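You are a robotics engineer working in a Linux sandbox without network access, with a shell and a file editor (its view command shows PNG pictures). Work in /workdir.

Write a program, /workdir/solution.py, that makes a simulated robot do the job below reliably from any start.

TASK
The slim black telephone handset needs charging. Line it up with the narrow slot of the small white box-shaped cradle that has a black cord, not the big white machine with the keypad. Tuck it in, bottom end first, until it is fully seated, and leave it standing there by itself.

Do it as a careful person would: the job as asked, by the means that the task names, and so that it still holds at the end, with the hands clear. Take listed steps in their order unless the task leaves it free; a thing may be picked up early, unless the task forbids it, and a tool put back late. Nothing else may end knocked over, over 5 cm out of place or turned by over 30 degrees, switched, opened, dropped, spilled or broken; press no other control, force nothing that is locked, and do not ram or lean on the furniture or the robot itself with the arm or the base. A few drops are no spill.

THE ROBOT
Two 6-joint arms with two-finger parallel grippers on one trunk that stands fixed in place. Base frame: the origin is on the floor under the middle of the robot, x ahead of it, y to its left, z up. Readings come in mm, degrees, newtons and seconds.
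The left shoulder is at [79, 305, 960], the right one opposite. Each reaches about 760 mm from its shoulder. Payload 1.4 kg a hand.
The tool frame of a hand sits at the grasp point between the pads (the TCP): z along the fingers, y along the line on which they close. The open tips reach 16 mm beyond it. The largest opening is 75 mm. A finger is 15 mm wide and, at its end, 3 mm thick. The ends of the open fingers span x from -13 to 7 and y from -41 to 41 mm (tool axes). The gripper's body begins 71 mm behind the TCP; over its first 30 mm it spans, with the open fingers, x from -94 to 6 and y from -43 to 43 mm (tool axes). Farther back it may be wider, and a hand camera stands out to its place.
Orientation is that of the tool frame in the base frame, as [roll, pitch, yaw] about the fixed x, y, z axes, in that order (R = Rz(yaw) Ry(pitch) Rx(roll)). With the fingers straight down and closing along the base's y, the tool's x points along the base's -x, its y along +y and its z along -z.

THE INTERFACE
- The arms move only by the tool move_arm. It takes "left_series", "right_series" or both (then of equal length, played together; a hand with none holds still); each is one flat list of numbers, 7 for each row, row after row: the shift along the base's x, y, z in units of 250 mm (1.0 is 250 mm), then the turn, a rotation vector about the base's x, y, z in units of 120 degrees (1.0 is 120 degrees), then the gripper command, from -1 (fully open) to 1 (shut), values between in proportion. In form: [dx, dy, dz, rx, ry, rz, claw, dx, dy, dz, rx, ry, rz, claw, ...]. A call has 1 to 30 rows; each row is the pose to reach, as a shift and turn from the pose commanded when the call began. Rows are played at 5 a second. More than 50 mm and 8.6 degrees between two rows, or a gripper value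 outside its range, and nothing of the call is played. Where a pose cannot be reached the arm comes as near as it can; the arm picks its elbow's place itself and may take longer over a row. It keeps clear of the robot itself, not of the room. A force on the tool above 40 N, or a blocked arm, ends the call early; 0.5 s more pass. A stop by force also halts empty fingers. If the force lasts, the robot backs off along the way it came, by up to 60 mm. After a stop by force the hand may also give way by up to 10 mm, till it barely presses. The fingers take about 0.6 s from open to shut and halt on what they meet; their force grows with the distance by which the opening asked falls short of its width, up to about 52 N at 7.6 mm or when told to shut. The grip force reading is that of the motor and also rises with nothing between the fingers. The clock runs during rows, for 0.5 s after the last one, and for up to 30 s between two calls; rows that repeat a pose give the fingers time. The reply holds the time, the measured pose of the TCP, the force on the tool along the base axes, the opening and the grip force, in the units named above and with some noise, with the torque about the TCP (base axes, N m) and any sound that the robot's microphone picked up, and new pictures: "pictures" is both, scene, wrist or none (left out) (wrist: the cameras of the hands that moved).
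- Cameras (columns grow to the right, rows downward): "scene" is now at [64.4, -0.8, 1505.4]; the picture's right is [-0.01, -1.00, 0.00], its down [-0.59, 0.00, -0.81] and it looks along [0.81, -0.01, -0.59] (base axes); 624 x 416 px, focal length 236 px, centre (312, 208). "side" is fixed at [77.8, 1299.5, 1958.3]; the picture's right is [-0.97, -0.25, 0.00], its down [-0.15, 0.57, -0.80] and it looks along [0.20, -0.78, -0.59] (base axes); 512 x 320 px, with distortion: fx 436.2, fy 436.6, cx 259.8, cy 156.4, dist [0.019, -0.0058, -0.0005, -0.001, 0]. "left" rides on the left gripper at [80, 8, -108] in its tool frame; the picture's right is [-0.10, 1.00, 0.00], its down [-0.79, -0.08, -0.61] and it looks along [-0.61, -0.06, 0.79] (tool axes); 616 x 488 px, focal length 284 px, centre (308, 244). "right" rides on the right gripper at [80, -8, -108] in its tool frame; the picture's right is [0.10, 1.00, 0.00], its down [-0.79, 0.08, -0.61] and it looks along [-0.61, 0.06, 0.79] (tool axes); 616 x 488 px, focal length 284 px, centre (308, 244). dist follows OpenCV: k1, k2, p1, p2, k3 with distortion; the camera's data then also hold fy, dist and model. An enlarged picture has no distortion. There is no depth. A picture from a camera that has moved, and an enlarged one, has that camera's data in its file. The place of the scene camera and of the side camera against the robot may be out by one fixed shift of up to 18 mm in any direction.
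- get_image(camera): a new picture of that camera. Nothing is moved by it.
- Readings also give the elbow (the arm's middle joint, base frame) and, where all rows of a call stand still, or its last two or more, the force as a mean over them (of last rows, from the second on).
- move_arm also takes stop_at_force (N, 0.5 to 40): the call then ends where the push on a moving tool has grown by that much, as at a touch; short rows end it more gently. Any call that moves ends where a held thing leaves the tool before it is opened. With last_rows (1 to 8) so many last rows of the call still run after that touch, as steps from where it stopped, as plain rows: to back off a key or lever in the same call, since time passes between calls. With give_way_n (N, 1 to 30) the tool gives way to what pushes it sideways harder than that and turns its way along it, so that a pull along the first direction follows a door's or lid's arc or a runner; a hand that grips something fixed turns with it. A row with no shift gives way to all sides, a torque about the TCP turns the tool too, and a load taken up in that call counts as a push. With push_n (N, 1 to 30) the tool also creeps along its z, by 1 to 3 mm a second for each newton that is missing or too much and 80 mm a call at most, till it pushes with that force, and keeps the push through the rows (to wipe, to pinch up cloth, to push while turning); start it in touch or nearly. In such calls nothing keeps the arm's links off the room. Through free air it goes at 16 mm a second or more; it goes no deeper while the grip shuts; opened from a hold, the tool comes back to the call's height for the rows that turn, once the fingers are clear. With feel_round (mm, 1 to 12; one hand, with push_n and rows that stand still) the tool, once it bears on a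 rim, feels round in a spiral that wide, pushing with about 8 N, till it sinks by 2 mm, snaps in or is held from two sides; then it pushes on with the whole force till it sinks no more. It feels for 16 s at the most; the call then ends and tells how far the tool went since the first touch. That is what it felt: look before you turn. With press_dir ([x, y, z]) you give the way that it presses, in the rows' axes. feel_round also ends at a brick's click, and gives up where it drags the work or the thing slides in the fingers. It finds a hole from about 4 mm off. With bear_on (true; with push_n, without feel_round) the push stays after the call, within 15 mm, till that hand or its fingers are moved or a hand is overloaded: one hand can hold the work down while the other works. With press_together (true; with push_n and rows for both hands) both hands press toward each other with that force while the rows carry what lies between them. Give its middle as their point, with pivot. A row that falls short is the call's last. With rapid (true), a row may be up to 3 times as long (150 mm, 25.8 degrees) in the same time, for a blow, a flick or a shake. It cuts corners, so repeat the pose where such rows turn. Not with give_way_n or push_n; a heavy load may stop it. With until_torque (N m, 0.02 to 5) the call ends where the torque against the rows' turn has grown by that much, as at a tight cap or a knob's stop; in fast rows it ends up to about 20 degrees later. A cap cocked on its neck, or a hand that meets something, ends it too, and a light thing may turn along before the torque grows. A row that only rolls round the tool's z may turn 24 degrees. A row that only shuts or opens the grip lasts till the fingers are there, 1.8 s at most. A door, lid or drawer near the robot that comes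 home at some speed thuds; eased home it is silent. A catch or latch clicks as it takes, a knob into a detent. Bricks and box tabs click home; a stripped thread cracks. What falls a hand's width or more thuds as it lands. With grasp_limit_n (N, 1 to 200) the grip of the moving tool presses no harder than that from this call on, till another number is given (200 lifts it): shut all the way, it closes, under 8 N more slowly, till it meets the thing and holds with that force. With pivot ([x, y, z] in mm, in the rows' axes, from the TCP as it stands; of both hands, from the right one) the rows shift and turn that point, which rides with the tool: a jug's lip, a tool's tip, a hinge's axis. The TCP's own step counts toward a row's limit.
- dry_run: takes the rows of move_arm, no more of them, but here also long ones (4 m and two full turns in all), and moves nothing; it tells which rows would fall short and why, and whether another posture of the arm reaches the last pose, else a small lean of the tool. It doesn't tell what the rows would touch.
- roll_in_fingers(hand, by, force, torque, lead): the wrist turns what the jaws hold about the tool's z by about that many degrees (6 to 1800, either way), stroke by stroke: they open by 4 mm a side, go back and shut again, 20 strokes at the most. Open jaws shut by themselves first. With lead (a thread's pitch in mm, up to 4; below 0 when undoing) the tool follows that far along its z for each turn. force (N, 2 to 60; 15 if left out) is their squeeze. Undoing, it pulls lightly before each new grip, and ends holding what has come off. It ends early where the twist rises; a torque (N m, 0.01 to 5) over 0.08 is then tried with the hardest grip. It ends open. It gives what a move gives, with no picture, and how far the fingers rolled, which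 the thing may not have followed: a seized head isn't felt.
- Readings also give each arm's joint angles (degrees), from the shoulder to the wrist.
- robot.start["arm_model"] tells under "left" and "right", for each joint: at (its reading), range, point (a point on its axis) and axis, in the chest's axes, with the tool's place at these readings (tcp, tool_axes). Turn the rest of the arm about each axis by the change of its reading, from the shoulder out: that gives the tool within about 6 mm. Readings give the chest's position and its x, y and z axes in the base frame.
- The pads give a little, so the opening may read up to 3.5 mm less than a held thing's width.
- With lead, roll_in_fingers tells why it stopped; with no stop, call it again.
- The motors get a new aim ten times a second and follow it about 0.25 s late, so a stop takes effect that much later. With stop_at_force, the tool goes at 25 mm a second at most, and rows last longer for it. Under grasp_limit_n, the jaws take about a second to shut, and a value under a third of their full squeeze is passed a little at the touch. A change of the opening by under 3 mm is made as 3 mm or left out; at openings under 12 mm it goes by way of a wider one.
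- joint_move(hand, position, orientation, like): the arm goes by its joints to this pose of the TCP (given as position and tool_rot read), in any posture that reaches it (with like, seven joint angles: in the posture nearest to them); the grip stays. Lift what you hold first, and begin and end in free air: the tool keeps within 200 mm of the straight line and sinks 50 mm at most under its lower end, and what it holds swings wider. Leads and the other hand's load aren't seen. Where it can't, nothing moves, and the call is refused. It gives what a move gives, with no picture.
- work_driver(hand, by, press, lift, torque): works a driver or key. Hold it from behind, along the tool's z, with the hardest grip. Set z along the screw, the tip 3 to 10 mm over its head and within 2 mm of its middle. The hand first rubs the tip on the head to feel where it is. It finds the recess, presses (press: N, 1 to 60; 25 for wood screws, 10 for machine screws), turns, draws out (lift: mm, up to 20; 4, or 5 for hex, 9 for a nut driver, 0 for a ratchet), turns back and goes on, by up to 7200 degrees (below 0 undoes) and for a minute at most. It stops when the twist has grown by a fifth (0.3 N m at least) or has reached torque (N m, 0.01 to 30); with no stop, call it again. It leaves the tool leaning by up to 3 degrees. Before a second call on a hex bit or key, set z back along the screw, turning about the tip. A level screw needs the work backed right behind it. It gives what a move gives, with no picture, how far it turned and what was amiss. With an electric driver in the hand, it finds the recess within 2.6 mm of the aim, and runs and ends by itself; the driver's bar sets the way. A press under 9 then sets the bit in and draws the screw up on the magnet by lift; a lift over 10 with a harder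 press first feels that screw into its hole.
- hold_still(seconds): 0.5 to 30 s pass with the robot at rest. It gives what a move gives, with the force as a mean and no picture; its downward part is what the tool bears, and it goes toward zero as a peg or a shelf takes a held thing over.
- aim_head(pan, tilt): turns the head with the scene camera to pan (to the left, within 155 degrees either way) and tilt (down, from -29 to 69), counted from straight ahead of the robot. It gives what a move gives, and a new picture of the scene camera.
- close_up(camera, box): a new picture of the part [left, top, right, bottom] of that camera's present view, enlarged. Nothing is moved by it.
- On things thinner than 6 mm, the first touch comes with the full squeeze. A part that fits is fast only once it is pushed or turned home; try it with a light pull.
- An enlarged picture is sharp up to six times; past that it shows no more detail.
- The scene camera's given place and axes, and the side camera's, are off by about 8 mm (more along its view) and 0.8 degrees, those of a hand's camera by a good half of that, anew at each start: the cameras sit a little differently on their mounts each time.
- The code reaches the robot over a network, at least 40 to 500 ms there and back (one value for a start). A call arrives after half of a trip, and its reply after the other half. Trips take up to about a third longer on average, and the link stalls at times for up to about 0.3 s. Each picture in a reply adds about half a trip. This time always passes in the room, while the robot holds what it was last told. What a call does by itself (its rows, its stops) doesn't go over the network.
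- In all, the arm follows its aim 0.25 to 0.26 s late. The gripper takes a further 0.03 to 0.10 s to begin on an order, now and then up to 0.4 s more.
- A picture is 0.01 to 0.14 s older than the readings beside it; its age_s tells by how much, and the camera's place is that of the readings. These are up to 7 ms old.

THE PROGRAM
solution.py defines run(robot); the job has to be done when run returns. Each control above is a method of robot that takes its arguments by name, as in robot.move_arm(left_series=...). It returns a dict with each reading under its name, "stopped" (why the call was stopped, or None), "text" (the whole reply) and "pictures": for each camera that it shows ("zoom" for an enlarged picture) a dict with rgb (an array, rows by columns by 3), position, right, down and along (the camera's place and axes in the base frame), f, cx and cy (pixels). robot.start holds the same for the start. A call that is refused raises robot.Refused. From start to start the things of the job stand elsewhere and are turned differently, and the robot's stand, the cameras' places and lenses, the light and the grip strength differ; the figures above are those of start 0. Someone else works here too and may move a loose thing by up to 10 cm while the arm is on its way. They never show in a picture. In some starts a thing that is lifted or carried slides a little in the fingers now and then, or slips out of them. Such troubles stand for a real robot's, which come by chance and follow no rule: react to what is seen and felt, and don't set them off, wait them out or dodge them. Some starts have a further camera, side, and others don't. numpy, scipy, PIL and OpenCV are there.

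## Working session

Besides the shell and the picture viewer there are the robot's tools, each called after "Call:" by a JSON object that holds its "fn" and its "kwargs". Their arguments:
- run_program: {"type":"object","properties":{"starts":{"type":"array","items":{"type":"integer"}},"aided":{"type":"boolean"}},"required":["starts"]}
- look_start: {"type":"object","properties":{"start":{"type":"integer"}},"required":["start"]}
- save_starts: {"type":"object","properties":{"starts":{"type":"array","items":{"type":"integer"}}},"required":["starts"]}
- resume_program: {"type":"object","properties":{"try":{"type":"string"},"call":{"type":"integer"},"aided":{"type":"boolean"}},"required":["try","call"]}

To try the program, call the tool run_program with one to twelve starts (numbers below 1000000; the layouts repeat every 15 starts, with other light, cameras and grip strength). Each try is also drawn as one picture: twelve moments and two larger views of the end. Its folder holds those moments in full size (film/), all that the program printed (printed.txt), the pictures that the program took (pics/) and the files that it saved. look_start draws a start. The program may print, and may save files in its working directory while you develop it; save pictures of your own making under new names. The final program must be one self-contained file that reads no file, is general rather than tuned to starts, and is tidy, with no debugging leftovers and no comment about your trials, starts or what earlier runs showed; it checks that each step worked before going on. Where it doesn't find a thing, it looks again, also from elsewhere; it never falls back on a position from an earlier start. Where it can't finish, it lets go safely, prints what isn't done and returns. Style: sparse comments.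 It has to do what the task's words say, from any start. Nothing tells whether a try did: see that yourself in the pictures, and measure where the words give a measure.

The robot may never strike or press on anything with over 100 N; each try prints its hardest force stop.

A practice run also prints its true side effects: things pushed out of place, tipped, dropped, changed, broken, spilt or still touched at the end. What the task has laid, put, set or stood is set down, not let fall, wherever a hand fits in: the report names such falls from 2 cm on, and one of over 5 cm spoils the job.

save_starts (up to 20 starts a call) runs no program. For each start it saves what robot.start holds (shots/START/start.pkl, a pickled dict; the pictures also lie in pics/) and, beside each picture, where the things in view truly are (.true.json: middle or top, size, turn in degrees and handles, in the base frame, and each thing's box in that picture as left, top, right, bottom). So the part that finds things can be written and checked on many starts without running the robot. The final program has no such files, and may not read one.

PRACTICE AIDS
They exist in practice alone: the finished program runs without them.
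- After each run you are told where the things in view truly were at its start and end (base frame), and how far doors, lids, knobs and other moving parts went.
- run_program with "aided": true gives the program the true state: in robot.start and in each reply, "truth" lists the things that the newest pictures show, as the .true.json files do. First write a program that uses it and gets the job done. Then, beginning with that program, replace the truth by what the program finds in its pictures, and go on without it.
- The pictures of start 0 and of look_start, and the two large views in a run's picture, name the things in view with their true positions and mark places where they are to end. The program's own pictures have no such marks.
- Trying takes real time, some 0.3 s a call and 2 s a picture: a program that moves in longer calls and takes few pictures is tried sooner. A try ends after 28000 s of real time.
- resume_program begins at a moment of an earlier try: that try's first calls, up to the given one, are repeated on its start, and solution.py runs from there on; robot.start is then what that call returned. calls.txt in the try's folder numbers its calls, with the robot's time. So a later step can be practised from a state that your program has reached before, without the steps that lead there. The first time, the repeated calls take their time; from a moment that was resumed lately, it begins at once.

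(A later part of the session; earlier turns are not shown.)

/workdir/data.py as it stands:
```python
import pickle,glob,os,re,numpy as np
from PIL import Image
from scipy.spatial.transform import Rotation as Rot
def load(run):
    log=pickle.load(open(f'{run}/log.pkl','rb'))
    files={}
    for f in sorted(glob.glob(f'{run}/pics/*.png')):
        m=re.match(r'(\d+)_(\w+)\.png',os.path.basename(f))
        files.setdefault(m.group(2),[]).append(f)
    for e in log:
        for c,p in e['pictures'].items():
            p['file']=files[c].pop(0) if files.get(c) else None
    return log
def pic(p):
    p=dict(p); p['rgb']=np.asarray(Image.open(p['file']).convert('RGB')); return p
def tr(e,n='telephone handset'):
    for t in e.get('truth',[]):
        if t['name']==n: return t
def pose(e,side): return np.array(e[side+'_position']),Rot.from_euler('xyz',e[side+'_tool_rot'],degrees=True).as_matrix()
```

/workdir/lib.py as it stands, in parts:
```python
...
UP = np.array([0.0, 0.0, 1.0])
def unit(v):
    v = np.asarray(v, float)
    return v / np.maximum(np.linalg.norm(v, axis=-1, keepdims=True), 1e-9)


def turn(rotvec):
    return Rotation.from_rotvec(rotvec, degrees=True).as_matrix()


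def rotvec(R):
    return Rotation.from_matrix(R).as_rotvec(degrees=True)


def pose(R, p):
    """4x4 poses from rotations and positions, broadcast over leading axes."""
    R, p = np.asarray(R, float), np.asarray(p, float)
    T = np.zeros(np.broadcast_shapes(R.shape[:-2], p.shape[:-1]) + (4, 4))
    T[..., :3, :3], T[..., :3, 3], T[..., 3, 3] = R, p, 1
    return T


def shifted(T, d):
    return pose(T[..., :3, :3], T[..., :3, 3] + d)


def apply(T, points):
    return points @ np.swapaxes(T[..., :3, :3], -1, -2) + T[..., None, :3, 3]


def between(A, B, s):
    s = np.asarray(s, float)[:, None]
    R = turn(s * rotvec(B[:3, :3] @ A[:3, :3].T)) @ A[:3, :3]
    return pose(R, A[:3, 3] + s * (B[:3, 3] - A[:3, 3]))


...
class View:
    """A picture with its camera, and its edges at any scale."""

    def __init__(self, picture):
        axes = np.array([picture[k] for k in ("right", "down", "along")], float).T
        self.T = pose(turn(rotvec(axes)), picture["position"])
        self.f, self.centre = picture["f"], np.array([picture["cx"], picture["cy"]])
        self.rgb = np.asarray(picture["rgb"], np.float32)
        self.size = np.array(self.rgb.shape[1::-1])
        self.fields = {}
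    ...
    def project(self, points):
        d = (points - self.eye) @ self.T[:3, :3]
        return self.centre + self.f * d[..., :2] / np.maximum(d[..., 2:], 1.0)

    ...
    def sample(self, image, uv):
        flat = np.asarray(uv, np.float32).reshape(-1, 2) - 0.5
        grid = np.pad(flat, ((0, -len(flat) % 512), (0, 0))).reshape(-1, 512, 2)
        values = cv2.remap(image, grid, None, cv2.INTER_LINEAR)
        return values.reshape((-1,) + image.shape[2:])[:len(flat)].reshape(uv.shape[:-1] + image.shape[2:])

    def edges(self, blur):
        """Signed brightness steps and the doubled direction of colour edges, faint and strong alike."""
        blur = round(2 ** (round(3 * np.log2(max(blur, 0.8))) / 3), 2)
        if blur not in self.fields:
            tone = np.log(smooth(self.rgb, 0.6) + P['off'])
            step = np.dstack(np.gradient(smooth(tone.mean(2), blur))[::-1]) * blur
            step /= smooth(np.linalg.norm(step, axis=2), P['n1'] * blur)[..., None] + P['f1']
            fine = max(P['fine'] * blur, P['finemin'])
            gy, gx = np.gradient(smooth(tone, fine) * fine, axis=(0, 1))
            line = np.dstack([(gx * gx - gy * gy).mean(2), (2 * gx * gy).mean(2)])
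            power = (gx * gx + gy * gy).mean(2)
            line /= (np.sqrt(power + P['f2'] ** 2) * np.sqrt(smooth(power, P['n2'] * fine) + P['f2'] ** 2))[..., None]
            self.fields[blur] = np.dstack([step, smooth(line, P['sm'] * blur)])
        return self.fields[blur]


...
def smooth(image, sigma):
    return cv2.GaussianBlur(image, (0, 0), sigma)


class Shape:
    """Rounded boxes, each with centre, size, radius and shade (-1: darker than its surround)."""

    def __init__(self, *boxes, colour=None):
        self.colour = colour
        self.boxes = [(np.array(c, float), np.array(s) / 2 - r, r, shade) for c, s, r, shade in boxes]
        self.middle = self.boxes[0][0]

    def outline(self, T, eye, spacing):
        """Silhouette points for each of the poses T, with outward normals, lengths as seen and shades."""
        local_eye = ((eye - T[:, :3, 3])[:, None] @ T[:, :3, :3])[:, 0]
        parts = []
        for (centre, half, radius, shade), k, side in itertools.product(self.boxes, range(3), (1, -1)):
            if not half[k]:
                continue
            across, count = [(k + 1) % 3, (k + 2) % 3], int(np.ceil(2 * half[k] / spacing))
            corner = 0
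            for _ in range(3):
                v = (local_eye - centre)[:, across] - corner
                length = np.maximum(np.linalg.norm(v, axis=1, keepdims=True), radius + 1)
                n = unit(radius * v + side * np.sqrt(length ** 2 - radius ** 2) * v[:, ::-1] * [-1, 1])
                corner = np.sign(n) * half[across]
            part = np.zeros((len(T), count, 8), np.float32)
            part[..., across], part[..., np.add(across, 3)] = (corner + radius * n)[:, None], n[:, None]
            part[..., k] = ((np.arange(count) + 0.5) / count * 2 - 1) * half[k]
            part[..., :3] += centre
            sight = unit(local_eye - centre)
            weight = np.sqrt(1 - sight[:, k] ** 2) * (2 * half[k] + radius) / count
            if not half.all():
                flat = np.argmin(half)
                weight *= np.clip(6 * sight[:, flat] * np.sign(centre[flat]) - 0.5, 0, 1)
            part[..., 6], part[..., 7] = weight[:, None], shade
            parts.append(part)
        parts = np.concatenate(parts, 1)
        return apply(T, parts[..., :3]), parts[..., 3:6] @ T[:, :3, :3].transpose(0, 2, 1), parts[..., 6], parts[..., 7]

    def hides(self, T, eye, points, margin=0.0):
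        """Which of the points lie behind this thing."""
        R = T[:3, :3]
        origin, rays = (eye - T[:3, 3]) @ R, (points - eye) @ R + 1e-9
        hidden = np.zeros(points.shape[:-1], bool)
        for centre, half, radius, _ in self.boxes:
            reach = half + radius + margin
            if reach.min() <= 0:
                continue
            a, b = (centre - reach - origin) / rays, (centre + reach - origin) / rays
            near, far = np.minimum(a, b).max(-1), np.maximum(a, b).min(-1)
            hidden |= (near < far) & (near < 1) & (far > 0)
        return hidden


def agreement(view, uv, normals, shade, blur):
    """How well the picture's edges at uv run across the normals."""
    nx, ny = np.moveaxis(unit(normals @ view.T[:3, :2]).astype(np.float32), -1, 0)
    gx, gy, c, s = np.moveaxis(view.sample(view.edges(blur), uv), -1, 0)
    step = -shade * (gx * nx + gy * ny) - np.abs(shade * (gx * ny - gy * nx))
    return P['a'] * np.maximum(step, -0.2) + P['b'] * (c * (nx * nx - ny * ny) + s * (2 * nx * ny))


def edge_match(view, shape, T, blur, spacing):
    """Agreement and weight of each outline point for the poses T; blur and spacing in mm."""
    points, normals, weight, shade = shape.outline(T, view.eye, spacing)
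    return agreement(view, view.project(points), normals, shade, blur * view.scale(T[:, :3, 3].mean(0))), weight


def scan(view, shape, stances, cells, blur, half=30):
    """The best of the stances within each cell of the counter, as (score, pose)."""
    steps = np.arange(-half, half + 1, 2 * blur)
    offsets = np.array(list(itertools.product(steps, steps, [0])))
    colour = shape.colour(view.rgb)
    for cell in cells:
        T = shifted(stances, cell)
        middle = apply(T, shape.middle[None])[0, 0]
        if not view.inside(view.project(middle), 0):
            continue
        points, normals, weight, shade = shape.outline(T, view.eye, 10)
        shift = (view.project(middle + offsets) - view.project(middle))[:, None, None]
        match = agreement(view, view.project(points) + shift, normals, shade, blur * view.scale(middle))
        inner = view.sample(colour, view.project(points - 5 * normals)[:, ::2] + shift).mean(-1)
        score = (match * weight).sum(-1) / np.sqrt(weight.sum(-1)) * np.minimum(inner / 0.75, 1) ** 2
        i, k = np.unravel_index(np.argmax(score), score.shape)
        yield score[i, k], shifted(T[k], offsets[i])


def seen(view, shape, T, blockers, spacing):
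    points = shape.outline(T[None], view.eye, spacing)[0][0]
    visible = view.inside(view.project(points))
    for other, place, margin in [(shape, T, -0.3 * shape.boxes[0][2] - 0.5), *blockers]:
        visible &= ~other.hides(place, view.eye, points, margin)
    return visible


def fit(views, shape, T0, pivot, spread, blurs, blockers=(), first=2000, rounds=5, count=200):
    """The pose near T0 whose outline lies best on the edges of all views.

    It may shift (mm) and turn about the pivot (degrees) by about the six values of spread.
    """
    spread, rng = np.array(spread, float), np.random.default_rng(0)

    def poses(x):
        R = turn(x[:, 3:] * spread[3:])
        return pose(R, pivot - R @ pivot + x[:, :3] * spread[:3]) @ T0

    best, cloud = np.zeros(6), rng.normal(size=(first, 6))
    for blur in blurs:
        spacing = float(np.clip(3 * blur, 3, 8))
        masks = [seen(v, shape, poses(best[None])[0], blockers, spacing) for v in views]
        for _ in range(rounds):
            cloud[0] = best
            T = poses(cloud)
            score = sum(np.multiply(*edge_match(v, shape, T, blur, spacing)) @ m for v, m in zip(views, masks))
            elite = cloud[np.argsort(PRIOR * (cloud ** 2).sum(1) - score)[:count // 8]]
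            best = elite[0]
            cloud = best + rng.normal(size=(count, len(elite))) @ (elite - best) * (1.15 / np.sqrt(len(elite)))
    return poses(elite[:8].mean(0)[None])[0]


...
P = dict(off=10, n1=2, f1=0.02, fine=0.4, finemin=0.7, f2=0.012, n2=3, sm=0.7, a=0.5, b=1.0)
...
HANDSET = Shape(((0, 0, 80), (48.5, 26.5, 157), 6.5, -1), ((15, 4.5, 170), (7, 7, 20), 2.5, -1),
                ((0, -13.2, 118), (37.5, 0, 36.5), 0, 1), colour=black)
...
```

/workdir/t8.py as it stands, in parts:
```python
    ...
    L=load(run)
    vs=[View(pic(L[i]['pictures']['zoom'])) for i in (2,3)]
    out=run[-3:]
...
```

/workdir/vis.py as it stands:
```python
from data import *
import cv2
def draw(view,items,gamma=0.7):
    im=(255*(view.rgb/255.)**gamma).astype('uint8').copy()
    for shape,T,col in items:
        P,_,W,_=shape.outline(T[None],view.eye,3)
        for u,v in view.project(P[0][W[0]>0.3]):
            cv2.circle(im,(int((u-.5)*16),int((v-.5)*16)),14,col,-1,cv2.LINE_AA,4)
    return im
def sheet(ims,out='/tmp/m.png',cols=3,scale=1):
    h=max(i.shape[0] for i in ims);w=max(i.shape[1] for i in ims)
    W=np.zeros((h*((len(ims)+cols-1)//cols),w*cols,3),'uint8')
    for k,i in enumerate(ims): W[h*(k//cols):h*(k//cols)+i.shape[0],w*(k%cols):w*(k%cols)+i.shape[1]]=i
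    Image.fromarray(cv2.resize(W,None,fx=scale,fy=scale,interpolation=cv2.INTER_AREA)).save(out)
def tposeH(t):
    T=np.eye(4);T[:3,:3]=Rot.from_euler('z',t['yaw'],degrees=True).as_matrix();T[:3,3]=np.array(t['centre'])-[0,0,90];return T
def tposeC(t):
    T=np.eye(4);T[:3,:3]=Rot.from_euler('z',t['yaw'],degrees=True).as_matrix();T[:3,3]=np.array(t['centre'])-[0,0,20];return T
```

View /tmp/m.png

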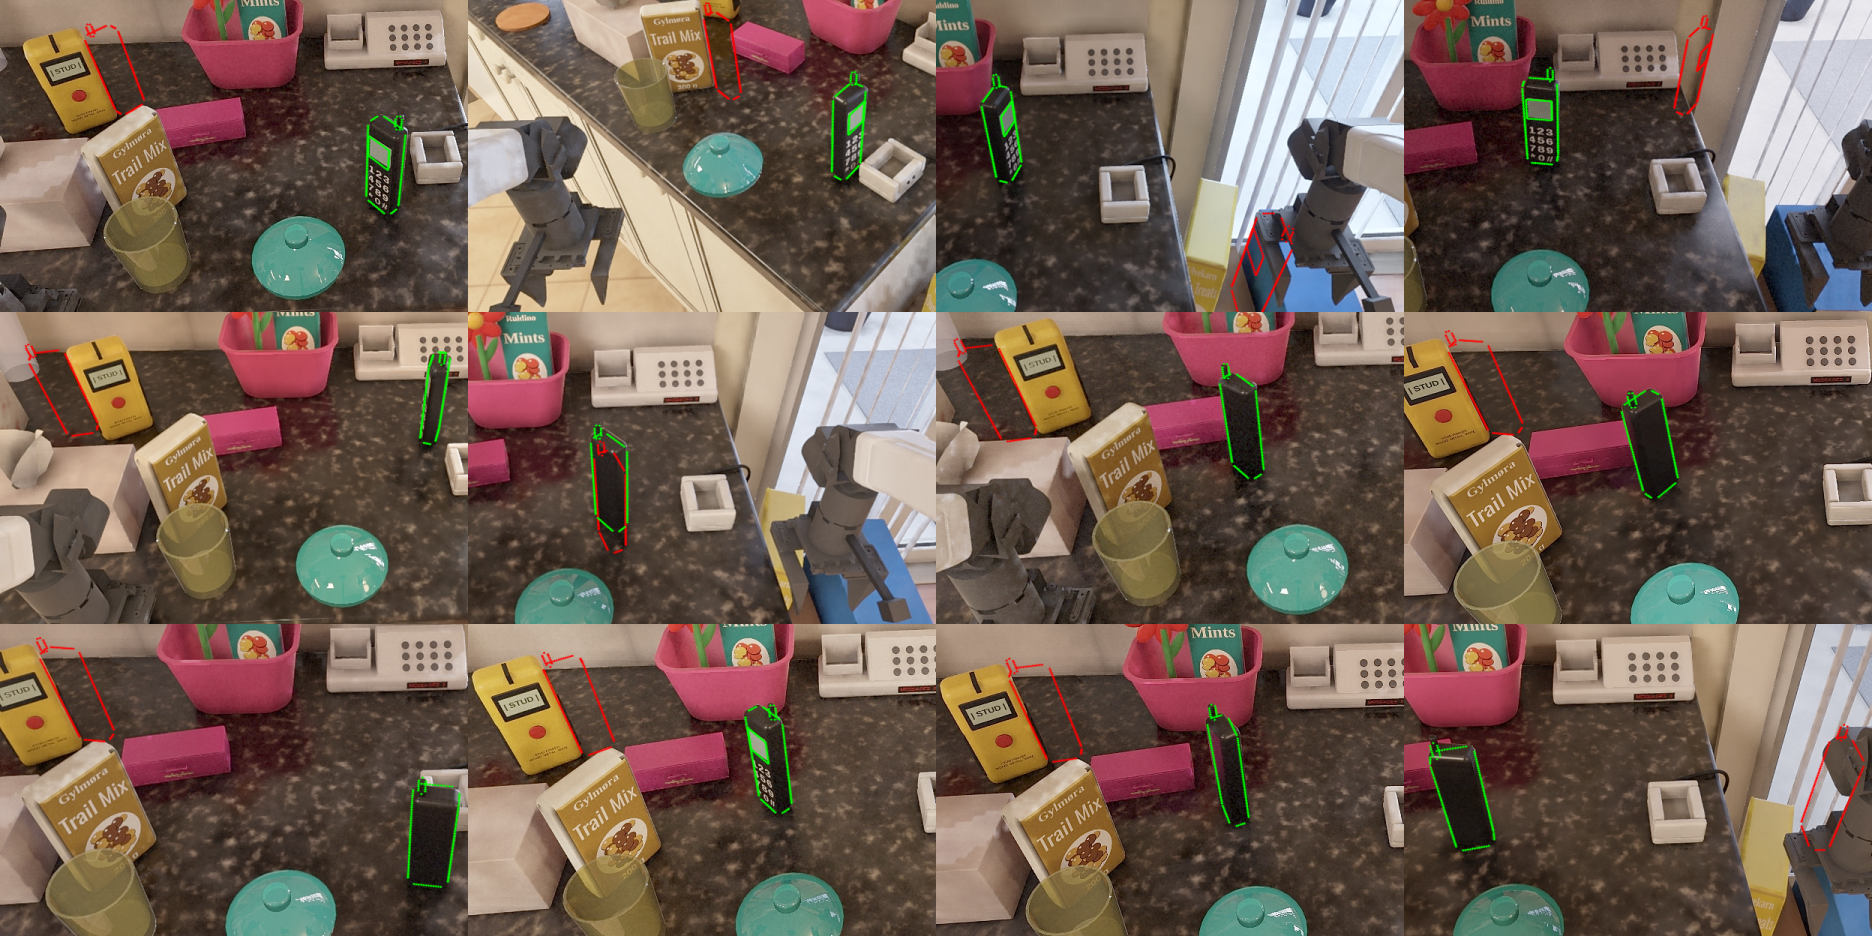

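```bash
cd /workdir && cat > t9.py <<'E'
from vis import *
import lib,time
from lib import *
cells=np.array(list(itertools.product(range(360,900,60),range(-390,480,60),[910.])))
def yaws(a): return pose(turn(np.outer(a,UP)),np.zeros(3))
OUT=[]
for run in sorted(glob.glob('runs/00[46]_start*')):
    L=load(run)
    vs=[View(pic(L[i]['pictures']['zoom'])) for i in (2,3)]
    S,st,Tt=HANDSET,yaws(np.arange(0,360,20)),tposeH(tr(L[5]))
    c=sorted([(s,T,k) for k,v in enumerate(vs) for s,T in scan(v,S,st,cells,2.5)],key=lambda x:-x[0])[:12]
    R=[]
    for s,T,k in c:
        T=fit([vs[k]],S,T,T[:3,3]+[0,0,90],[4,3,4,.5,.5,10],(1.6,.9),first=400,rounds=4,count=120)
        R.append((k,T,np.linalg.norm(T[:2,3]-Tt[:2,3]),s))
    OUT.append((run,R))
pickle.dump(OUT,open('/tmp/cands.pkl','wb'))
E
python3 t9.py
cat > t10.py <<'E'
from vis import *
import lib,time
from lib import *
OUT=pickle.load(open('/tmp/cands.pkl','rb'))
VS={run:[View(pic(L[i]['pictures']['zoom'])) for L in [load(run)] for i in (2,3)] for run,_ in OUT}
def sup(v,T,blur,cap,n):
    m,w=edge_match(v,HANDSET,T[None],blur,3); w=w[0]*seen(v,HANDSET,T,(),3)
    m=ndimage.uniform_filter1d(m[0],n)
    return np.clip(m/cap,0,1)@w/w.sum()
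def ev(blur=.9,cap=.6,n=5,show=False):
    t=[];f=[]
    for run,R in OUT:
        s=[(sup(VS[run][k],T,blur,cap,n),d) for k,T,d,_ in R]
        t.append(max(a for a,d in s if d<30)); f.append(max([a for a,d in s if d>70]+[0]))
    t,f=np.array(t),np.array(f)
    if show: print(t.round(2),f.round(2))
    return round(t.min(),2),round(f.max(),2),round((t-f).mean(),2),round((t-f).min(),2)
print(ev(show=True))
for cap in (.3,.45,.6,.9,3): print('cap',cap,ev(cap=cap))
for n in (1,3,9): print('n',n,ev(n=n))
for k,vals in dict(off=(3,25),f1=(.01,.04),f2=(.003,.006,.02),finemin=(.3,1.),n2=(1.5,6),sm=(.4,1.2),a=(0,.25,1)).items():
    o=P[k]
    for x in vals:
        P[k]=x
        for vs in VS.values():
            for v in vs: v.fields={}
        print(k,x,ev())
    P[k]=o
E
python3 t10.py | sed 's/np.float[0-9]*//g'
```

```text
[0.89 0.9  0.93 0.82 0.89 0.94 0.95 0.95 0.96 0.88 0.75 1.   0.97 0.88] [0.61 0.59 0.93 0.85 0.66 0.62 0.64 0.64 0.63 0.66 0.72 0.77 0.65 0.64]
((0.75), (0.93), (0.22), (-0.03))
cap 0.3 ((0.81), (0.97), (0.19), (-0.04))
cap 0.45 ((0.78), (0.95), (0.21), (-0.01))
cap 0.6 ((0.75), (0.93), (0.22), (-0.03))
cap 0.9 ((0.69), (0.9), (0.23), (-0.06))
cap 3 ((0.33), (0.51), (0.08), (-0.12))
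n 1 ((0.73), (0.89), (0.18), (-0.06))
n 3 ((0.73), (0.9), (0.21), (-0.04))
n 9 ((0.77), (0.98), (0.22), (-0.03))
off 3 ((0.75), (0.93), (0.22), (-0.02))
off 25 ((0.74), (0.93), (0.23), (-0.05))
f1 0.01 ((0.75), (0.93), (0.22), (-0.04))
f1 0.04 ((0.74), (0.92), (0.23), (-0.03))
f2 0.003 ((0.75), (0.93), (0.21), (-0.04))
f2 0.006 ((0.75), (0.93), (0.21), (-0.04))
f2 0.02 ((0.75), (0.92), (0.23), (-0.03))
finemin 0.3 ((0.73), (0.92), (0.25), (-0.0))
finemin 1.0 ((0.76), (0.93), (0.21), (-0.05))
n2 1.5 ((0.74), (0.94), (0.22), (-0.02))
n2 6 ((0.77), (0.93), (0.23), (-0.06))
sm 0.4 ((0.76), (0.93), (0.22), (-0.03))
sm 1.2 ((0.73), (0.93), (0.23), (-0.04))
a 0 ((0.74), (0.9), (0.24), (0.01))
a 0.25 ((0.75), (0.91), (0.23), (-0.01))
a 1 ((0.75), (0.95), (0.21), (-0.07))
```

```bash
cd /workdir && cat > /tmp/a.py <<'E'
import sys; sys.path.insert(0,'/workdir')
from vis import *
from lib import *
OUT=pickle.load(open('/tmp/cands.pkl','rb'))
P['finemin']=.4; P['a']=.3
def sup(v,T,blur=.9,cap=.6,n=5):
    m,w=edge_match(v,HANDSET,T[None],blur,3); w=w[0]*seen(v,HANDSET,T,(),3)
    m=ndimage.uniform_filter1d(m[0],n)
    return np.clip(m/cap,0,1)@w/w.sum()
A=[]
for run,R in OUT:
    L=load(run); vs=[View(pic(L[i]['pictures']['zoom'])) for i in (2,3)]
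    for k,T,d,s0 in R:
        v=vs[k]; s=sup(v,T)
        pts=apply(T,np.array(list(itertools.product((-16,-8,0,8,16),(-7,0,7),range(12,152,6))),float))
        rgb=v.sample(smooth(v.rgb,1.2),v.project(pts))
        u=v.project(T[:3,3]+[0,0,90]).astype(int)
        im=np.pad(draw(v,[(HANDSET,T,(0,255,0) if d<30 else (255,0,0))],.6),((200,200),(200,200),(0,0)))[u[1]+100:u[1]+300,u[0]+140:u[0]+260].copy()
        q=np.percentile(rgb.max(1),[25,50,75]); ch=np.median(rgb[:,0]-rgb[:,2])
        cv2.putText(im,f'{s:.2f} {q[0]:.0f} {q[1]:.0f} {q[2]:.0f} {ch:.0f}',(0,12),0,.36,(255,255,0))
        A.append((s,d,im,run))
F=sorted([a for a in A if a[1]>=30],key=lambda a:-a[0])[:45]
Tt=[max([a for a in A if a[1]<30 and a[3]==run],key=lambda a:a[0]) for run,_ in OUT]
sheet([a[2] for a in Tt]+[0*Tt[0][2]]+[a[2] for a in F],cols=15)
E
python3 /tmp/a.py
```

```text
(no output)
```

View /tmp/m.png

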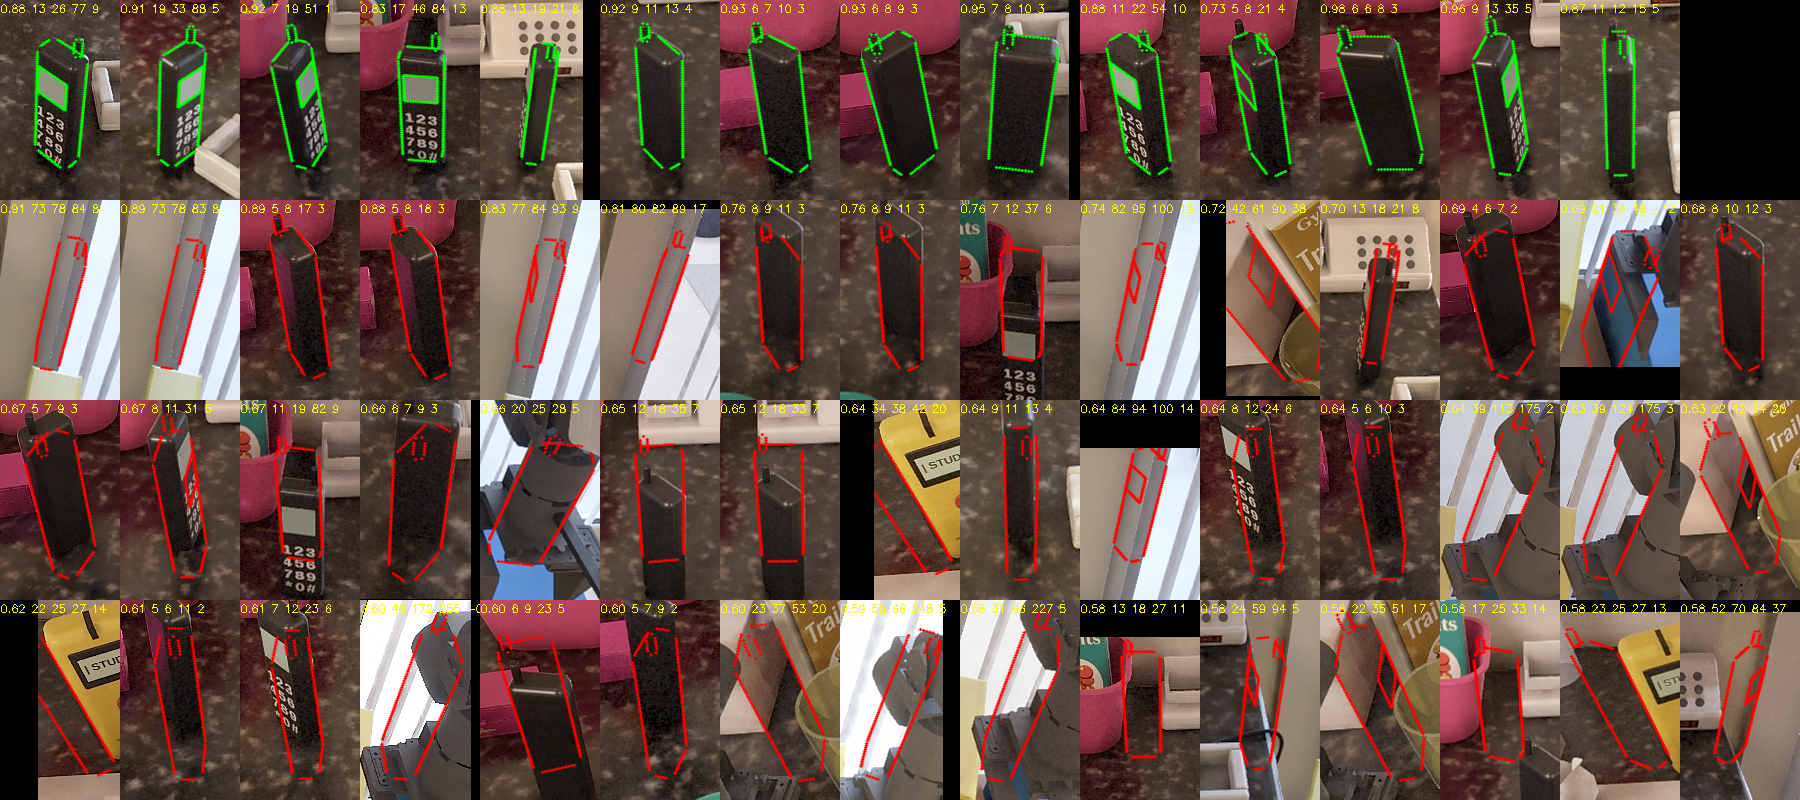

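```bash
cd /workdir && cat > src/c_vision.py <<'E'


def smooth(image, sigma):
    return cv2.GaussianBlur(image, (0, 0), sigma)


def black(rgb):
    return np.clip((75 - rgb.max(-1)) / 35, 0, 1)


def white(rgb):
    low, high = rgb.min(-1), rgb.max(-1)
    return np.clip((low - 35) / 25, 0, 1) * np.clip((low / (high + 1) - 0.35) / 0.15, 0, 1)


class View:
    """A picture with its camera, and its edges at any scale."""

    def __init__(self, picture):
        axes = np.array([picture[k] for k in ("right", "down", "along")], float).T
        self.T = pose(turn(rotvec(axes)), picture["position"])
        self.f, self.centre = picture["f"], np.array([picture["cx"], picture["cy"]])
        self.rgb = np.asarray(picture["rgb"], np.float32)
        self.size = np.array(self.rgb.shape[1::-1])
        self.fields = {}

    @property
    def eye(self):
        return self.T[:3, 3]

    def project(self, points):
        d = (points - self.eye) @ self.T[:3, :3]
        return self.centre + self.f * d[..., :2] / np.maximum(d[..., 2:], 1.0)

    def scale(self, point):
        return self.f / max((point - self.eye) @ self.T[:3, 2], 50.0)

    def inside(self, uv):
        return ((uv > 2) & (uv < self.size - 2)).all(-1)

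    def sample(self, image, uv):
        flat = np.asarray(uv, np.float32).reshape(-1, 2) - 0.5
        grid = np.pad(flat, ((0, -len(flat) % 512), (0, 0))).reshape(-1, 512, 2)
        values = cv2.remap(image, grid, None, cv2.INTER_LINEAR)
        return values.reshape((-1,) + image.shape[2:])[:len(flat)].reshape(uv.shape[:-1] + image.shape[2:])

    def edges(self, blur):
        """Signed brightness steps and the doubled direction of colour edges, faint and strong alike."""
        blur = 2 ** (round(3 * np.log2(max(blur, 0.8))) / 3)
        if blur not in self.fields:
            tone = np.log(smooth(self.rgb, 0.6) + 10)
            step = np.dstack(np.gradient(smooth(tone.mean(2), blur))[::-1]) * blur
            step /= smooth(np.linalg.norm(step, axis=2), 2 * blur)[..., None] + 0.02
            fine = max(0.4 * blur, 0.5)
            gy, gx = np.gradient(smooth(tone, fine) * fine, axis=(0, 1))
            line = np.dstack([(gx * gx - gy * gy).mean(2), (2 * gx * gy).mean(2)])
            power = (gx * gx + gy * gy).mean(2) + 0.012 ** 2
            line /= np.sqrt(power * smooth(power, 3 * fine))[..., None]
            self.fields[blur] = np.dstack([step, smooth(line, 0.7 * blur)]).astype(np.float32)
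        return self.fields[blur]

    def agreement(self, uv, normals, shade, blur):
        """How well the picture's edges at uv run across the normals."""
        nx, ny = np.moveaxis(unit(normals @ self.T[:3, :2]).astype(np.float32), -1, 0)
        gx, gy, c, s = np.moveaxis(self.sample(self.edges(blur), uv), -1, 0)
        step = -shade * (gx * nx + gy * ny) - np.abs(shade * (gx * ny - gy * nx))
        return 0.35 * np.maximum(step, -0.2) + c * (nx * nx - ny * ny) + s * (2 * nx * ny)

    def uncovered(self, blockers):
        mask = np.ones(self.rgb.shape[:2], np.float32)
        for shape, T, margin in blockers:
            for corners in apply(T, shape.corners(margin)):
                if ((corners - self.eye) @ self.T[:3, 2]).min() > 5:
                    cv2.fillConvexPoly(mask, cv2.convexHull(self.project(corners).astype(np.int32)), 0)
        return mask


class Shape:
    """Rounded boxes, each with centre, size, radius and shade (-1: darker than its surround)."""

    def __init__(self, *boxes, colour=None):
        self.boxes = [(np.array(c, float), np.array(s) / 2 - r, r, shade) for c, s, r, shade in boxes]
        self.colour = colour
        corners = self.corners().reshape(-1, 3)
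        self.middle = (corners.min(0) + corners.max(0)) / 2
        self.radius = np.linalg.norm(corners - self.middle, axis=1).max()

    def corners(self, margin=0.0):
        signs = np.array(list(itertools.product((-1, 1), repeat=3)))
        return np.array([centre + signs * (half + radius + margin) for centre, half, radius, _ in self.boxes])

    def outline(self, T, eye, spacing):
        """Silhouette points for each of the poses T, with outward normals, lengths as seen and shades."""
        local_eye = ((eye - T[:, :3, 3])[:, None] @ T[:, :3, :3])[:, 0]
        parts = []
        for (centre, half, radius, shade), k, side in itertools.product(self.boxes, range(3), (1, -1)):
            if not half[k]:
                continue
            across, count = [(k + 1) % 3, (k + 2) % 3], int(np.ceil(2 * half[k] / spacing))
            corner = 0
            for _ in range(3):
                v = (local_eye - centre)[:, across] - corner
                length = np.maximum(np.linalg.norm(v, axis=1, keepdims=True), radius + 1)
                n = unit(radius * v + side * np.sqrt(length ** 2 - radius ** 2) * v[:, ::-1] * [-1, 1])
                corner = np.sign(n) * half[across]
            part = np.zeros((len(T), count, 8), np.float32)
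            part[..., across], part[..., np.add(across, 3)] = (corner + radius * n)[:, None], n[:, None]
            part[..., k] = ((np.arange(count) + 0.5) / count * 2 - 1) * half[k]
            part[..., :3] += centre
            sight = unit(local_eye - centre)
            weight = np.sqrt(1 - sight[:, k] ** 2) * (2 * half[k] + radius) / count
            if not half.all():
                flat = np.argmin(half)
                weight *= np.clip(6 * sight[:, flat] * np.sign(centre[flat]) - 0.5, 0, 1)
            part[..., 6], part[..., 7] = weight[:, None], shade
            parts.append(part)
        parts = np.concatenate(parts, 1)
        normals = parts[..., 3:6] @ T[:, :3, :3].transpose(0, 2, 1)
        return apply(T, parts[..., :3]), normals, parts[..., 6], parts[..., 7]

    def hides(self, T, eye, points, margin):
        """Which of the points lie behind this thing."""
        R = T[:3, :3]
        origin, rays = (eye - T[:3, 3]) @ R, (points - eye) @ R + 1e-9
        hidden = np.zeros(points.shape[:-1], bool)
        for centre, half, radius, _ in self.boxes:
            reach = half + radius + margin
            a, b = (centre - reach - origin) / rays, (centre + reach - origin) / rays
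            near, far = np.minimum(a, b).max(-1), np.maximum(a, b).min(-1)
            hidden |= (near < far) & (near < 1) & (far > 0) & (reach.min() > 0)
        return hidden

    def seen(self, view, T, blockers, spacing):
        points = self.outline(T[None], view.eye, spacing)[0][0]
        visible = view.inside(view.project(points))
        for other, place, margin in [(self, T, -0.3 * self.boxes[0][2] - 0.5), *blockers]:
            visible &= ~other.hides(place, view.eye, points, margin)
        return visible

    def match(self, view, T, blur, spacing):
        """Agreement and weight of each outline point for the poses T; blur and spacing in mm."""
        points, normals, weight, shade = self.outline(T, view.eye, spacing)
        scale = view.scale(at(T[0], self.middle))
        return view.agreement(view.project(points), normals, shade, blur * scale), weight

    def support(self, view, T, blockers=()):
        """The share of the outline that lies on edges of the picture; low if little of it is in sight."""
        match, weight = self.match(view, T[None], 0.8, 3)
        weight = weight[0] * self.seen(view, T, blockers, 3)
        found = np.clip(ndimage.uniform_filter1d(match[0], 3) / 0.5, 0, 1)
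        return float(found @ weight / max(weight.sum(), 150))

    def tint(self, view, T, blockers=()):
        """The share of the thing that has the right colour."""
        points, normals, weight, _ = self.outline(T[None], view.eye, 3)
        weight = weight[0] * self.seen(view, T, blockers, 3)
        rgb = view.sample(view.rgb, view.project(points - 3 * normals)[0])
        return float(self.colour(rgb) @ weight / (weight.sum() + 1))

    def scan(self, view, stances, cells, blockers):
        """The best of the stances within each cell of the counter, as (score, pose)."""
        steps = np.arange(-CELL / 2, CELL / 2 + 1, 5)
        offsets = np.array(list(itertools.product(steps, steps, [0])))
        layers = np.dstack([view.uncovered(blockers), self.colour(view.rgb)])
        for cell in cells:
            T = shifted(stances, cell)
            middle = at(T[0], self.middle)
            if not view.inside(view.project(middle)):
                continue
            points, normals, weight, shade = self.outline(T, view.eye, 10)
            shift = (view.project(middle + offsets) - view.project(middle))[:, None, None]
            match = view.agreement(view.project(points) + shift, normals, shade, 2.5 * view.scale(middle))
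            free, colour = np.moveaxis(view.sample(layers, view.project(points - 5 * normals) + shift), -1, 0)
            weight = weight * free
            length = np.maximum(weight.sum(-1), 150)
            tint = np.minimum((colour * weight).sum(-1) / length / 0.65, 1)
            score = (np.minimum(match, 1) * weight).sum(-1) / np.sqrt(length) * tint ** 2
            i, k = np.unravel_index(np.argmax(score), score.shape)
            yield score[i, k], shifted(T[k], offsets[i])

    def fit(self, views, T0, spread, blurs, blockers=(), pivot=None, first=1000):
        """The pose near T0 whose outline lies best on the edges of all views.

        It may shift (mm) and turn about the pivot (degrees) by about the six values of spread.
        """
        spread, rng = np.array(spread, float), np.random.default_rng(0)
        pivot = at(T0, self.middle) if pivot is None else pivot

        def poses(x):
            R = turn(x[:, 3:] * spread[3:])
            return pose(R, pivot - R @ pivot + x[:, :3] * spread[:3]) @ T0

        best, cloud = np.zeros(6), rng.normal(size=(first, 6))
        for blur in blurs:
            spacing = float(np.clip(4 * blur, 3.5, 8))
            masks = [self.seen(v, poses(best[None])[0], blockers, spacing) for v in views]
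            for _ in range(5):
                cloud[0] = best
                T = poses(cloud)
                score = sum(np.multiply(*self.match(v, T, blur, spacing)) @ m for v, m in zip(views, masks))
                elite = cloud[np.argsort(1.2 * (cloud ** 2).sum(1) - score)[:24]]
                best = elite[0]
                cloud = best + rng.normal(size=(180, len(elite))) @ (elite - best) * (1.15 / np.sqrt(len(elite)))
        return poses(elite[:8].mean(0)[None])[0]


CELL = 60
HANDSET = Shape(((0, 0, 80), (48.5, 26.5, 157), 6.5, -1), ((15, 4.5, 170), (7, 7, 20), 2.5, -1),
                ((0, -13.2, 118), (37.5, 0, 36.5), 0, 1), colour=black)
CRADLE = Shape(((0, 0, 5.5), (80, 68, 11), 4, 0),
               *[((s * 34.5, 0, 25.5), (11, 68, 29), 4, 0) for s in (1, -1)],
               *[((0, s * 26.5, 25.5), (58, 15, 29), 4, 0) for s in (1, -1)], colour=white)
CRADLE_HULL = Shape(((0, 0, 20), (80, 68, 40), 4, 0.5), colour=white)
PALM = Shape(((-44, 0, -86), (100, 86, 30), 0, 0), ((-44, 0, -140), (64, 64, 80), 0, 0))
HAND = Shape(((-8, 0, -27), (32, 50, 86), 0, 0), ((-44, 0, -86), (100, 86, 30), 0, 0),
             ((-44, 0, -140), (64, 64, 80), 0, 0), ((45, 0, -112), (90, 30, 20), 0, 0))
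E
python3 - <<'E'
s=open('/workdir/src/a_geom.py').read()
if 'def at(' not in s:
    s=s.replace('''def between(''','''def at(T, point):
    return T[..., :3, :3] @ point + T[..., :3, 3]


def yawed(angle):
    return pose(turn(np.multiply.outer(angle, UP)), np.zeros(3))


def between(''')
open('/workdir/src/a_geom.py','w').write(s)
E
cat src/a_geom.py src/b_kin.py src/c_vision.py > lib.py
cat > t11.py <<'E'
from vis import *
import lib,time
from lib import *
from data import pose as dpose
ims=[]
for k in range(20):
    s=pickle.load(open(f'shots/{k}/start.pkl','rb'))
    print([(c,round(p['f'])) for c,p in s['pictures'].items() if 'dist' in p and c!='side' or c=='left'],end='')
print()
for run in sorted(glob.glob('runs/00[46]_start*')):
    L=load(run); out=run[-3:]
    for i in ((9,11) if '004' in run else (11,12)):
        side=list(L[i]['pictures'])[0]; v=View(pic(L[i]['pictures'][side])); H=tposeH(tr(L[i]))
        p,R=dpose(L[i],side); b=[(PALM,lib.pose(R,p),2)]
        t=time.time()
        T=HANDSET.fit([v],H,[10,10,10,3,3,5],(3,1.5,.8),b,pivot=p,first=3000)
        out+=f' | {(at(T,[0,0,135])-at(H,[0,0,135])).round(0)} {rotvec(T[:3,:3]@H[:3,:3].T).round(0)} {HANDSET.support(v,T,b):.2f} {HANDSET.tint(v,T,b):.2f}'
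        ims.append(draw(v,[(HANDSET,T,(0,255,0))],.6)[:380,210:400])
    print(out)
sheet(ims,cols=10)
E
python3 t11.py
```

```text
[('left', 284)][('left', 284)][('left', 284)][('left', 284)][('left', 284)][('left', 284)][('left', 284)][('left', 284)][('left', 284)][('left', 284)][('left', 284)][('left', 284)][('left', 284)][('left', 284)][('left', 284)][('left', 284)][('left', 284)][('left', 284)][('left', 284)][('left', 284)]
rt0 | [ 4. 17.  6.] [-1.  2.  3.] 0.92 0.97 | [ 4. 14. 13.] [ 3. -2.  1.] 0.95 0.98
rt1 | [ 0. -4. 14.] [-1. -2. -3.] 1.00 1.00 | [ 3. -7. 15.] [-2. -3.  3.] 0.94 0.96
rt2 | [-2. -6. 18.] [-1. -1. -1.] 0.99 1.00 | [-5. -5. 20.] [-2. -4.  1.] 0.99 1.00
rt3 | [-3. -4.  4.] [-4. -3.  2.] 0.86 0.89 | [-4.  3.  8.] [-4. -3. -2.] 0.98 0.94
rt5 | [-0.  9. 31.] [ 3. -3.  5.] 0.98 0.99 | [-8.  0. 31.] [ 3. -5. -1.] 0.99 1.00
rt6 | [ 6. 11. 19.] [ 3. -2. -0.] 1.00 0.90 | [ 1. 10. 23.] [ 5. -5. -1.] 0.97 0.98
t10 | [14.  4.  7.] [-0. -4. -0.] 1.00 0.98 | [11. 12.  3.] [-3. -2.  6.] 0.97 1.00
t11 | [-9. -1.  5.] [-1.  0.  2.] 0.87 0.98 | [-5. -2.  8.] [ 1.  1. -5.] 0.99 0.98
t12 | [5. 5. 3.] [-1. -2.  1.] 0.92 0.81 | [ 8. 43. 15.] [ 5. -3. -2.] 0.95 1.00
t13 | [ 0.  5. -8.] [ 2.  2. -1.] 0.89 0.83 | [ 5.  5. -6.] [ 3.  1. -2.] 1.00 0.99
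t14 | [ -4.  -8. -19.] [-3. 10. -0.] 0.97 0.97 | [ 10.   3. -15.] [ 2.  2. 10.] 0.90 0.91
rt7 | [-7. 12. 12.] [ 5.  1. -0.] 1.00 0.96 | [-5. 12. 13.] [-2.  2.  0.] 0.98 1.00
rt8 | [-10.  -1.  -5.] [-1.  8.  1.] 0.97 0.97 | [7. 1. 1.] [-3.  1.  7.] 0.91 0.94
rt9 | [ 3.  9. 13.] [ 4. -3. -1.] 0.97 0.93 | [-5.  2. 13.] [ 3. -3. -2.] 0.98 1.00
```

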